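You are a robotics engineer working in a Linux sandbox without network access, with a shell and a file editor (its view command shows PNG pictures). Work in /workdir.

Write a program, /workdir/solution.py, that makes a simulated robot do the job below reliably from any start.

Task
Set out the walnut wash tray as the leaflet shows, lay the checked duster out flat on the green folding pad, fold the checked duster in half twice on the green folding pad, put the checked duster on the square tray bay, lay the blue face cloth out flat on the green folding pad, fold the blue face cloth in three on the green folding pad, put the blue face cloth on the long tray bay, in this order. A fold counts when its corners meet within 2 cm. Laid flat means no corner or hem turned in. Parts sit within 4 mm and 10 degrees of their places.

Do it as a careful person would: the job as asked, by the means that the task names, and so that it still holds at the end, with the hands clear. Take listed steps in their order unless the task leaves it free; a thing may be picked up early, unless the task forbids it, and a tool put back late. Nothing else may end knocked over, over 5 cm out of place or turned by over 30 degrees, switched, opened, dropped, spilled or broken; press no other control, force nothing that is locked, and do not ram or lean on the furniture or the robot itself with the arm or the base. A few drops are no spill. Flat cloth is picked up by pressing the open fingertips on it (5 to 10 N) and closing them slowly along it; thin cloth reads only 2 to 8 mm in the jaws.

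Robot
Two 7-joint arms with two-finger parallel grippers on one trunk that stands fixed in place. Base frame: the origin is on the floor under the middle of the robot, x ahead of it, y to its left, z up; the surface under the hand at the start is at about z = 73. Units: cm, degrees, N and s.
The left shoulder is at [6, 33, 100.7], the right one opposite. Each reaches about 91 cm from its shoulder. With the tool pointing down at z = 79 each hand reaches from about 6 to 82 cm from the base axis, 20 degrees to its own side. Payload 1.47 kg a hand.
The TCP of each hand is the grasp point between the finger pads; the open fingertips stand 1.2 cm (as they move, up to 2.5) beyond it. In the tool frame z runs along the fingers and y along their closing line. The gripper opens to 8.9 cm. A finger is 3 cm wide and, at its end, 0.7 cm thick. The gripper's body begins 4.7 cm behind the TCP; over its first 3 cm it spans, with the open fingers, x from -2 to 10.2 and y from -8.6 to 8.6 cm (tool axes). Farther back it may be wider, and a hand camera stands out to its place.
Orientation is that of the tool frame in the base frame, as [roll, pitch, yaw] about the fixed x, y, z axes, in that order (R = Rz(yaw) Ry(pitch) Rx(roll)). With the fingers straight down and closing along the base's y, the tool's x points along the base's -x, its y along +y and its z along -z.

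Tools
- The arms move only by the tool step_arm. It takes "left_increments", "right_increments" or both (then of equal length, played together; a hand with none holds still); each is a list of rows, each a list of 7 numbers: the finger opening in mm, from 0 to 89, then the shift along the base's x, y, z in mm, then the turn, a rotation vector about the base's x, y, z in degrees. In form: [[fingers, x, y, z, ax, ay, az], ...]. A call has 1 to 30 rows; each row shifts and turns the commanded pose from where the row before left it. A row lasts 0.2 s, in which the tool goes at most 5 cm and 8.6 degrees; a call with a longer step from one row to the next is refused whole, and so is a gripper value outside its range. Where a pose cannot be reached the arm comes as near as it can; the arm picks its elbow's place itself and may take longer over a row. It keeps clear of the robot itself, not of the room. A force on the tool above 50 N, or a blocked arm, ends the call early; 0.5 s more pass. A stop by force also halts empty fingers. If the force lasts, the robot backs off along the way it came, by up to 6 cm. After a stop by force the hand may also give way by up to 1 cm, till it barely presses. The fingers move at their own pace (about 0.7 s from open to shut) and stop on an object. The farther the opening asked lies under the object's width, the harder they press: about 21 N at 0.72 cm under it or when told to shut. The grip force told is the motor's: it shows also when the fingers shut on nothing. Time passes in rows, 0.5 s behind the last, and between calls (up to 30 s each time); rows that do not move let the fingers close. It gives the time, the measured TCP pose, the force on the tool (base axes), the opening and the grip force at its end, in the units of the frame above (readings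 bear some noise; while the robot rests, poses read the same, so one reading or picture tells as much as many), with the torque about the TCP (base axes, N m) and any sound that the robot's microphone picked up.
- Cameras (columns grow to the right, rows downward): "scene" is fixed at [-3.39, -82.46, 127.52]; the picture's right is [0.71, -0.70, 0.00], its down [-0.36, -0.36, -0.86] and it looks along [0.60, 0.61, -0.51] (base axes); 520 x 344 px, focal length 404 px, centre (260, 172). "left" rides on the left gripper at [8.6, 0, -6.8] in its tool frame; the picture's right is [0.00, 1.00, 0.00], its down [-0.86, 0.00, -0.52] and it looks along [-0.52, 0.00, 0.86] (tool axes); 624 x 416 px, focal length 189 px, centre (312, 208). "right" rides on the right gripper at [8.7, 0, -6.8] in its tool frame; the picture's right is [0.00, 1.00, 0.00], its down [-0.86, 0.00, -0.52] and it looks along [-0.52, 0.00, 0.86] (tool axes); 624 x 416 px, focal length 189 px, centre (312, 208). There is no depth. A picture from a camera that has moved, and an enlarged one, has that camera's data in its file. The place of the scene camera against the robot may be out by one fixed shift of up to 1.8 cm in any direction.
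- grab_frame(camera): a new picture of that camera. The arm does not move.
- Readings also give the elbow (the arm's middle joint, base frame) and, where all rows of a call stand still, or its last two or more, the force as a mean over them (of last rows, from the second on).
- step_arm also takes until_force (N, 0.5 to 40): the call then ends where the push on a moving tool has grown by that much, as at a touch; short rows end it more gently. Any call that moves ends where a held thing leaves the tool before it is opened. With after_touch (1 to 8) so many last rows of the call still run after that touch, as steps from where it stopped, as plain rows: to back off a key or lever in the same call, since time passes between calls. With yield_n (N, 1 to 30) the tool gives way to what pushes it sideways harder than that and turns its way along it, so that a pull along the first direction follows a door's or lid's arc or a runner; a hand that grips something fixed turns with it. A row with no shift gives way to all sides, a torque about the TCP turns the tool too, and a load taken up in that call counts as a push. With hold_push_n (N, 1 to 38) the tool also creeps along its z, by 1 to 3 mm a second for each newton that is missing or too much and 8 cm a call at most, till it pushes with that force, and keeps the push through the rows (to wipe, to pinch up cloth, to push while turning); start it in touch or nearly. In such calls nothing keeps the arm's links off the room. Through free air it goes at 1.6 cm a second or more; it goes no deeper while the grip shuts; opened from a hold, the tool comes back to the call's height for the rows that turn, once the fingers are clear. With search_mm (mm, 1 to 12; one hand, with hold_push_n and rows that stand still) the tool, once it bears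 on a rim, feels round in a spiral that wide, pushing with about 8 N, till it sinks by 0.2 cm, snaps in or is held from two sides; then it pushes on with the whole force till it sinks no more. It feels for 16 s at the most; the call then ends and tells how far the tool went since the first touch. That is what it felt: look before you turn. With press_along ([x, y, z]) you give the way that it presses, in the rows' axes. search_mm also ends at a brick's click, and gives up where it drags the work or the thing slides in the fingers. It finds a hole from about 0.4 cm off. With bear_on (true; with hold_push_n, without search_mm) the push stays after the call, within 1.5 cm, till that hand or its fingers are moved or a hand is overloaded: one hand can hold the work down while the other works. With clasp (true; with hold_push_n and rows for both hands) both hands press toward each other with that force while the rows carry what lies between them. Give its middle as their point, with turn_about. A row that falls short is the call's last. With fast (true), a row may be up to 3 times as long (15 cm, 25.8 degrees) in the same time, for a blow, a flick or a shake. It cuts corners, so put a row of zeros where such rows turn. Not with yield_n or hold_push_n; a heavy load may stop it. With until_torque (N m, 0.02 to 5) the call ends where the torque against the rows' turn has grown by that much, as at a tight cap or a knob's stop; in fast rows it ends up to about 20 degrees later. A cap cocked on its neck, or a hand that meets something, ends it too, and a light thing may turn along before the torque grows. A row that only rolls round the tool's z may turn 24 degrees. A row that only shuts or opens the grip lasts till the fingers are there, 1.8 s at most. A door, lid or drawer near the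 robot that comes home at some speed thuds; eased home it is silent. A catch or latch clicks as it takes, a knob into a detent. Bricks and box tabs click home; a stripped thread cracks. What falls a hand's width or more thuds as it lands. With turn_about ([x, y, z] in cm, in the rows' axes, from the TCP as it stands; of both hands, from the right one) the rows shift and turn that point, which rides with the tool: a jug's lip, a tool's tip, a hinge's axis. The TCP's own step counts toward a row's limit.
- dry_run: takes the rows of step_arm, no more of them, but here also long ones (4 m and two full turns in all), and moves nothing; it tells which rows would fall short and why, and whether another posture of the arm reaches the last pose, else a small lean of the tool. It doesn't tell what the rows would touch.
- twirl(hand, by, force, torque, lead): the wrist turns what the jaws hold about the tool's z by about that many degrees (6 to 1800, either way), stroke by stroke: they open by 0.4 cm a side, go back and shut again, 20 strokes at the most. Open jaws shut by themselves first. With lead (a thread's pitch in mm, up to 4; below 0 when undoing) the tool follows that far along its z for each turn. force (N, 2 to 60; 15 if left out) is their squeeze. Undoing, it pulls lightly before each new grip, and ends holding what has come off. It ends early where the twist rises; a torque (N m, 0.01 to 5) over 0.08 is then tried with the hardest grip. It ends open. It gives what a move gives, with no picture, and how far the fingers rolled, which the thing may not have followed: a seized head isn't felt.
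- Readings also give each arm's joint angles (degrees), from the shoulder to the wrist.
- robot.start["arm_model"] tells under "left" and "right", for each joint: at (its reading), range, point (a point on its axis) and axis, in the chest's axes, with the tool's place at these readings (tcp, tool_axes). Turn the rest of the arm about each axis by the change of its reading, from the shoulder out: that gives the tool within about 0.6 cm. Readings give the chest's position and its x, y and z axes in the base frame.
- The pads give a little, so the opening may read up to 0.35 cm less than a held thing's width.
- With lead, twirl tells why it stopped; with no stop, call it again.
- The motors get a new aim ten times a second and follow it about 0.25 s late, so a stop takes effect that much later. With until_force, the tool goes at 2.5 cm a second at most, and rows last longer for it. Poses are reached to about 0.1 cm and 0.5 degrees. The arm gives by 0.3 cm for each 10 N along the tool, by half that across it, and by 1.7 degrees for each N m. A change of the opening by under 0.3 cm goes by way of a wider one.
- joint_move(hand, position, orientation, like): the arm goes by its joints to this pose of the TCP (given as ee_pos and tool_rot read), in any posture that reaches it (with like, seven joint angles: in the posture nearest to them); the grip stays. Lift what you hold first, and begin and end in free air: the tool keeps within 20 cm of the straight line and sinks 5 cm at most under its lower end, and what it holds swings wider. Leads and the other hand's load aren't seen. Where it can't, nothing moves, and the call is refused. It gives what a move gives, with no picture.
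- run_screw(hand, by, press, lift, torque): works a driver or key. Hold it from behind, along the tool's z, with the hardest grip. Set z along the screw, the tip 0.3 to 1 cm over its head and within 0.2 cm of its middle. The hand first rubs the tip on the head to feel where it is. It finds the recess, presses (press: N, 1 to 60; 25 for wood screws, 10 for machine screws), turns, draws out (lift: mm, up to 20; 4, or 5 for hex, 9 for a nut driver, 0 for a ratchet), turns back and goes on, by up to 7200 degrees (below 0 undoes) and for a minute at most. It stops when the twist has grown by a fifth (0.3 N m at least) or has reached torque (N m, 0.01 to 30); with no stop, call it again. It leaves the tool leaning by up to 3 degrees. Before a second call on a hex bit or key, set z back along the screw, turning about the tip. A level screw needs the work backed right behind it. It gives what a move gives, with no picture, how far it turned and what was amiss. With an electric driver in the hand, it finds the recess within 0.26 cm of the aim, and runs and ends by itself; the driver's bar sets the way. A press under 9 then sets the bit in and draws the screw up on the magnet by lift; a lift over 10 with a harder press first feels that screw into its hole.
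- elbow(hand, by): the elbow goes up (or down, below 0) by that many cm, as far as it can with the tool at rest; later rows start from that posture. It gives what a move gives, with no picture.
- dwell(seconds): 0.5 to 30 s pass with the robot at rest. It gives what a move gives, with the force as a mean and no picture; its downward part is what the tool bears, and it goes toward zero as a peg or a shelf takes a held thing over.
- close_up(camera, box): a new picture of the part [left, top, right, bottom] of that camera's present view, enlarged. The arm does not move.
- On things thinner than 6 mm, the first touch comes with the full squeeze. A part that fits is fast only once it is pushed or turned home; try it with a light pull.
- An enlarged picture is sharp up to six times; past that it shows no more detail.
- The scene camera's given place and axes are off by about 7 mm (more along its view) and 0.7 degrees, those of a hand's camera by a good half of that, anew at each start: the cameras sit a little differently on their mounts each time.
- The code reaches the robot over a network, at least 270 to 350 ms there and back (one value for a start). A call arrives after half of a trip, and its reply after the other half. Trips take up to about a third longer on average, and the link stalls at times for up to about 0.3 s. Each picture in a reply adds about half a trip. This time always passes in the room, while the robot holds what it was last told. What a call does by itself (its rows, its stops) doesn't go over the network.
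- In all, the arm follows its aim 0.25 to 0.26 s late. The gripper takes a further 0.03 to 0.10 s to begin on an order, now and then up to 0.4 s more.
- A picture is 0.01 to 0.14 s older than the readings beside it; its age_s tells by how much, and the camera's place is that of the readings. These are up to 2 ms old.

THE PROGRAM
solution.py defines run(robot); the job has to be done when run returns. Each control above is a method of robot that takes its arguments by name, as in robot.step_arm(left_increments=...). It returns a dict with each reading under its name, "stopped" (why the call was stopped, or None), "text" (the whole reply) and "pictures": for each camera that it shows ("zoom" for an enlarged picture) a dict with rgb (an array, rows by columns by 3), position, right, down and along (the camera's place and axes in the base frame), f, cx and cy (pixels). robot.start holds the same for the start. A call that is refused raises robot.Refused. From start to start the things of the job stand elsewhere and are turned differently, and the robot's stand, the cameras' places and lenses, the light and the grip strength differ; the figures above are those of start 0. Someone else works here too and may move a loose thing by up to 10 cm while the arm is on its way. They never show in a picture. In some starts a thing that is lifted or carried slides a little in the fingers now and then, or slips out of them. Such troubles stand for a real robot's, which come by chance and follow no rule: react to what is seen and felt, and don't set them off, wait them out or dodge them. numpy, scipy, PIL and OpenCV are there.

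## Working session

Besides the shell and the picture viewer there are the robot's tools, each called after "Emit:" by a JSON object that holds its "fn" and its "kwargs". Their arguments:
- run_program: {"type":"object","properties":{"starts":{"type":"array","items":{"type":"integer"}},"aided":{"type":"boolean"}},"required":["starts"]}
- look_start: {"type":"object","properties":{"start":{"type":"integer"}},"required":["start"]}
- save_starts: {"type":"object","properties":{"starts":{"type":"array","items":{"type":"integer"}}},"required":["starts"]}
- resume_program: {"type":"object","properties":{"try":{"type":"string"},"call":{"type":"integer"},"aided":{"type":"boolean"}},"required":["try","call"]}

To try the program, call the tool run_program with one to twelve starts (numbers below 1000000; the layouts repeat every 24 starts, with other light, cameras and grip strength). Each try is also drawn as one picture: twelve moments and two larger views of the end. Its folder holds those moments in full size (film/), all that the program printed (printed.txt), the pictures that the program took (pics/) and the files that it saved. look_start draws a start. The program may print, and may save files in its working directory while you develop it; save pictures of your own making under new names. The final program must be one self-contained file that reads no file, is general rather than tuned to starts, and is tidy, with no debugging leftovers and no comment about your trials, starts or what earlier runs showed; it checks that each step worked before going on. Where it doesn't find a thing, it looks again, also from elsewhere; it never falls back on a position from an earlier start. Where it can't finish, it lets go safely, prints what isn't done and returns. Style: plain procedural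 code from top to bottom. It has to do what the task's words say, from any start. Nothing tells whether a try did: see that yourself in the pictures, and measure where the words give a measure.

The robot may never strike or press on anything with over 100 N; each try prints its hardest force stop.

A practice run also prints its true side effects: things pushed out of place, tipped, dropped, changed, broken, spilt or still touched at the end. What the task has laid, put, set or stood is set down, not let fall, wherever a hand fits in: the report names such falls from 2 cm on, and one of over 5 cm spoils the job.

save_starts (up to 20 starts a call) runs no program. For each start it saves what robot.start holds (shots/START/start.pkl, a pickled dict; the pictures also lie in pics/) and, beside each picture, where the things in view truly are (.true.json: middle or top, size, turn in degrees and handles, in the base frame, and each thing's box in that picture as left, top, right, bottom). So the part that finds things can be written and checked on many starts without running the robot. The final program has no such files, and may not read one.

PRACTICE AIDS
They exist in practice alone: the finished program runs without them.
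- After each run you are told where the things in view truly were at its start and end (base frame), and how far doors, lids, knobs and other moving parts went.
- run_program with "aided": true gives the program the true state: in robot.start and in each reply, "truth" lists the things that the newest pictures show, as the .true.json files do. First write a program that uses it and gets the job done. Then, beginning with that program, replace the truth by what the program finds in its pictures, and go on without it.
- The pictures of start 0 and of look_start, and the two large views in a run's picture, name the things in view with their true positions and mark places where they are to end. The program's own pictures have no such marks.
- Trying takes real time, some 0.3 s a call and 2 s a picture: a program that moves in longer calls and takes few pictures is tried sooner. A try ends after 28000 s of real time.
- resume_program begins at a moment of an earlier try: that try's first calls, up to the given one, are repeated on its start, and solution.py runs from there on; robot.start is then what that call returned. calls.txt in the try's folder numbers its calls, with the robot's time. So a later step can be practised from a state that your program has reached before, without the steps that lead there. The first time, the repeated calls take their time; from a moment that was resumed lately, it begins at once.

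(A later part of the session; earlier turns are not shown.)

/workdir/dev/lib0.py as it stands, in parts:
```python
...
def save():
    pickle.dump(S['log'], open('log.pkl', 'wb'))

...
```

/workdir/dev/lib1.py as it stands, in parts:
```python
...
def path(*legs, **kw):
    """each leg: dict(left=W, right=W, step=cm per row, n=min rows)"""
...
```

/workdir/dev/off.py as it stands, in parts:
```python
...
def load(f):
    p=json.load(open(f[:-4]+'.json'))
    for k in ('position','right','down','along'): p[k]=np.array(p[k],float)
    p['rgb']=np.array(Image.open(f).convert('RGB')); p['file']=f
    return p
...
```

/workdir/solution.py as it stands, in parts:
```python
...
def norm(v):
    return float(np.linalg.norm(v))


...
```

View /workdir/dev/m.png

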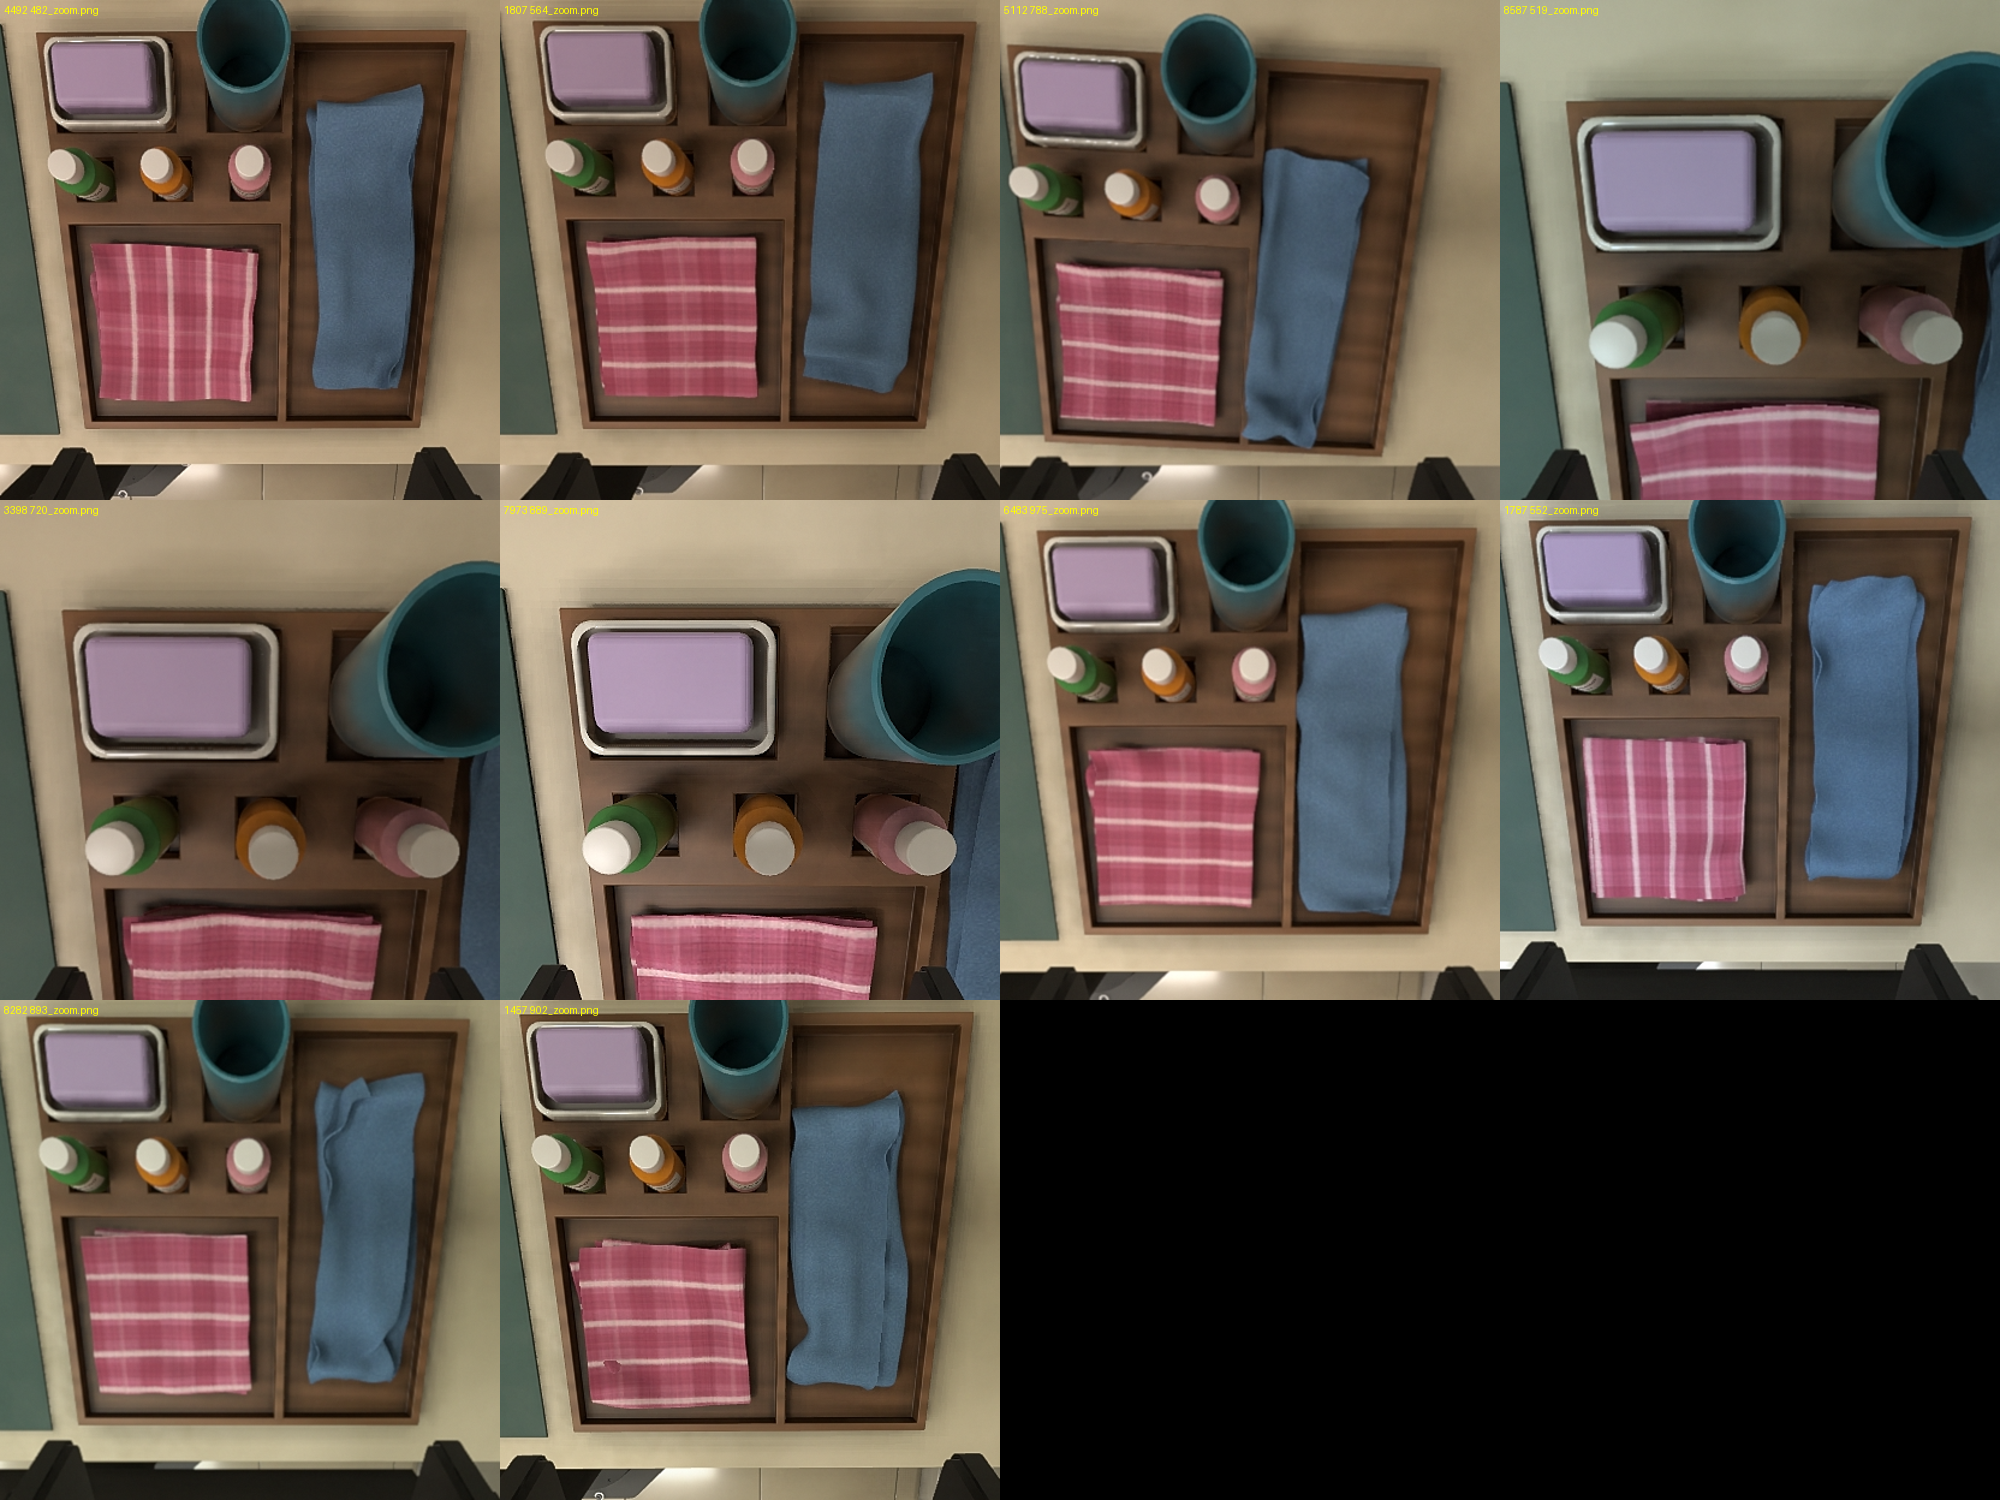

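```bash
cd /workdir; cmp solution.py final_v29.py && echo same; python3 - <<'E'
import glob,os,json,sys,numpy as np,cv2
from PIL import Image,ImageDraw
S=[4492,1807,5112,8587,3398,7973,6483,1787,8282,1457]
tray={4492:(45.5,-37.5),1807:(45.5,-32.5),5112:(48.5,-45),8587:(45.5,-32.5),3398:(50.5,-37.5),7973:(40.5,-37.5),6483:(45.5,-42.5),1787:(40.5,-27.5),8282:(40.5,-27.5),1457:(45.5,-42.5)}
N=495; W=Image.new('RGB',(4*N,3*N))
for k,s in enumerate(S):
    F=sorted(glob.glob(f'runs/033_start{s}/pics/*.png'),key=lambda f:int(os.path.basename(f).split('_')[0]))
    f=[f for f in F[-7:] if abs(json.load(open(f[:-4]+'.json'))['position'][2]-109.85)<1][-1]
    j=json.load(open(f[:-4]+'.json')); im=np.array(Image.open(f).convert('RGB'))
    v,u=np.mgrid[:N,:N]; P=np.stack([tray[s][0]+16.5-v/15,tray[s][1]+16.5-u/15,0*u+74.3],-1)-j['position']
    z=P@j['along']; mx=(P@j['right']/z*j['f']+j['cx']).astype('f4'); my=(P@j['down']/z*j['f']+j['cy']).astype('f4')
    o=Image.fromarray(cv2.remap(im,mx,my,cv2.INTER_CUBIC)); d=ImageDraw.Draw(o); d.text((4,4),str(s)+' '+os.path.basename(f),fill='yellow'); d.line((440,485,470,485),fill='yellow',width=3); d.text((410,480),'2cm',fill='yellow')
    W.paste(o,(k%4*N,k//4*N))
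W.save('dev/m.png')
E
grep -n "^PARTS" -A10 solution.py
```

```text
same
459:PARTS = {
460-    DISH: Part(9.0, 5.6, 2.4, 2.2, 1.4, (11.97, 10.36), 73.6, (-0.04, 0.1), (-0.125, 0.02)),
461-    SOAP: Part(7.0, 4.0, 2.4, 1.9, 1.35, (11.97, 10.36), 74.8, (0.06, 0.24), (0.07, 0.3)),
462-    'teal tooth mug': Part(5.5, 5.5, 8.5, 8.5, 4.6, (12.04, 0.48), 73.6, (-4, -0.3), (-0.06, 0.2)),
463-    'pink lotion bottle': Part(3.0, 3.0, 7.2, 5.3, 2.6, (5.77, 0.05), 73.6, (0.14, 1.0), (-0.11, 0.1)),
464-    'orange shower gel bottle': Part(3.0, 3.0, 7.2, 5.3, 2.6, (5.77, 6.23), 73.6, (0.3, 0.9), (-4, -0.7)),
465-    'green shampoo bottle': Part(3.0, 3.0, 7.2, 5.3, 2.6, (5.77, 12.39), 73.6, (-1.2, -0.25), (-1.4, -0.33)),
466-}
467-TRAY_TOP = 74.8
468-TRAY_HALF = 15.8
469-RECESS_DEPTH = 1.2
```

View /workdir/dev/m.png

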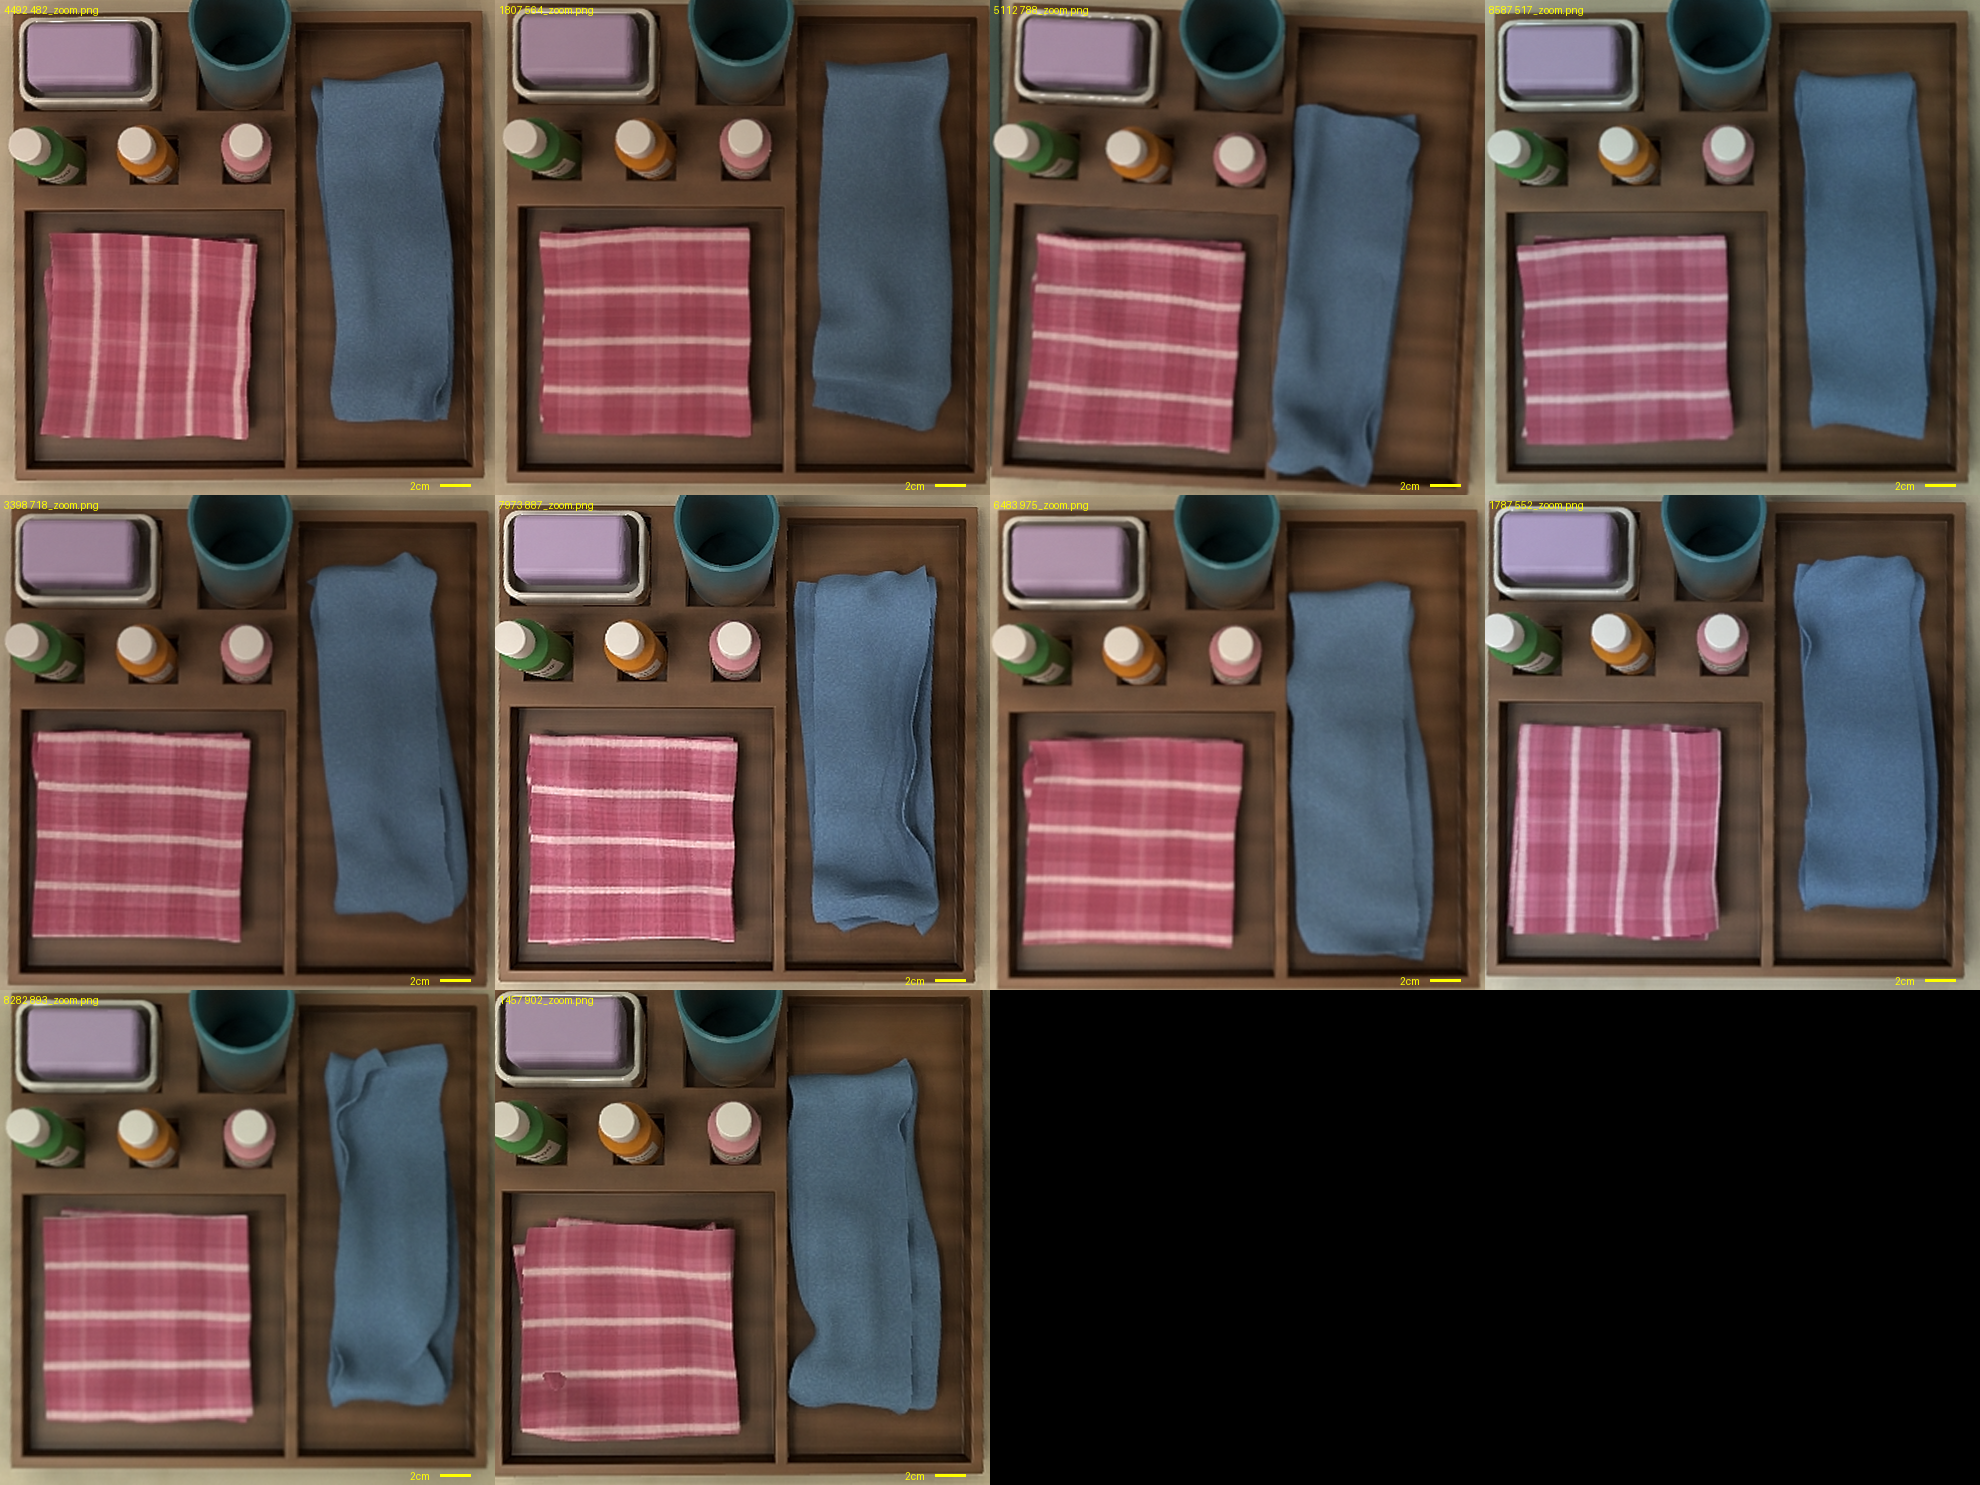

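```bash
cd /workdir; python3 - <<'E'
import numpy as np
nom=np.array([(11.97,10.36),(11.97,10.36),(12.04,.48),(5.77,12.39),(5.77,6.23),(5.77,.05)])
D={4492:((45.5,-37.5,0),[57.7,-27.1,57.7,-27,57.6,-37.1,51.2,-25,51.3,-31.2,51.4,-37.4]),
1807:((45.5,-32.5,0),[57.7,-22.1,57.7,-22,57.5,-32.1,51.4,-20.1,51.3,-26.3,51.4,-32.3]),
5112:((48.5,-45,-3),[61.1,-35.3,61.1,-35.3,60.6,-45.2,54.9,-32.9,54.5,-39.1,54.2,-45.3]),
8587:((45.5,-32.5,0),[57.5,-22,57.5,-21.9,57.5,-31.8,51.2,-19.9,51.4,-26.1,51.4,-32.3]),
3398:((50.5,-37.5,0),[62.6,-27,62.7,-26.8,62.6,-36.9,56.4,-25,56.3,-31.2,56.3,-37.3]),
7973:((40.5,-37.5,0),[52.6,-27,52.8,-27,52.4,-36.9,46.4,-24.9,46.4,-31.2,46.4,-37.3]),
6483:((45.5,-42.5,0),[57.5,-32.1,57.3,-32,57.6,-41.8,51.3,-30,51.2,-36.1,51.2,-42.3]),
1787:((40.5,-27.5,0),[52.6,-17.1,52.6,-16.9,52.5,-26.8,46.4,-14.9,46.4,-21.1,46.4,-27.3]),
8282:((40.5,-27.5,0),[52.5,-17.1,52.4,-17.2,52.5,-27.1,46.3,-15.1,46.2,-21.3,46.2,-27.5]),
1457:((45.5,-42.5,0),[57.4,-32,57.6,-32,57.6,-42,51.3,-30,51.2,-36.1,51.3,-42.3])}
for s,(t,p) in D.items():
    a=np.radians(t[2]); R=np.array([[np.cos(a),-np.sin(a)],[np.sin(a),np.cos(a)]])
    print(s,(10*np.linalg.norm((np.reshape(p,(-1,2))-t[:2])@R-nom,axis=1)).round(1),'mm')
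E
ls runs/033_start7973; grep -vE "^[0-9]+ [0-9.]+ s [a-z_]+$" runs/033_start7973/calls.txt | head; cmp solution.py final_v29.py && echo "solution.py is the tested file"
```

```text
4492 [2.3 2.7 1.  1.3 0.8 1.4] mm
1807 [2.3 2.7 0.9 1.3 0.4 2. ] mm
5112 [1.1 1.1 0.7 0.3 0.9 0.8] mm
8587 [1.4 2.4 2.2 2.2 2.1 2. ] mm
3398 [1.9 4.1 1.3 1.7 0.8 1.5] mm
7973 [1.9 3.6 1.8 2.5 1.5 2. ] mm
6483 [0.5 2.2 2.3 1.1 1.8 1.7] mm
1787 [1.4 2.7 2.2 2.5 2.1 2. ] mm
8282 [0.5 0.9 0.9 0.3 0.8 0.9] mm
1457 [1.6 1.9 0.6 1.1 1.8 1.5] mm
calls.txt
film
film.png
pics
printed.txt
solution.py
solution.py is the tested file
```

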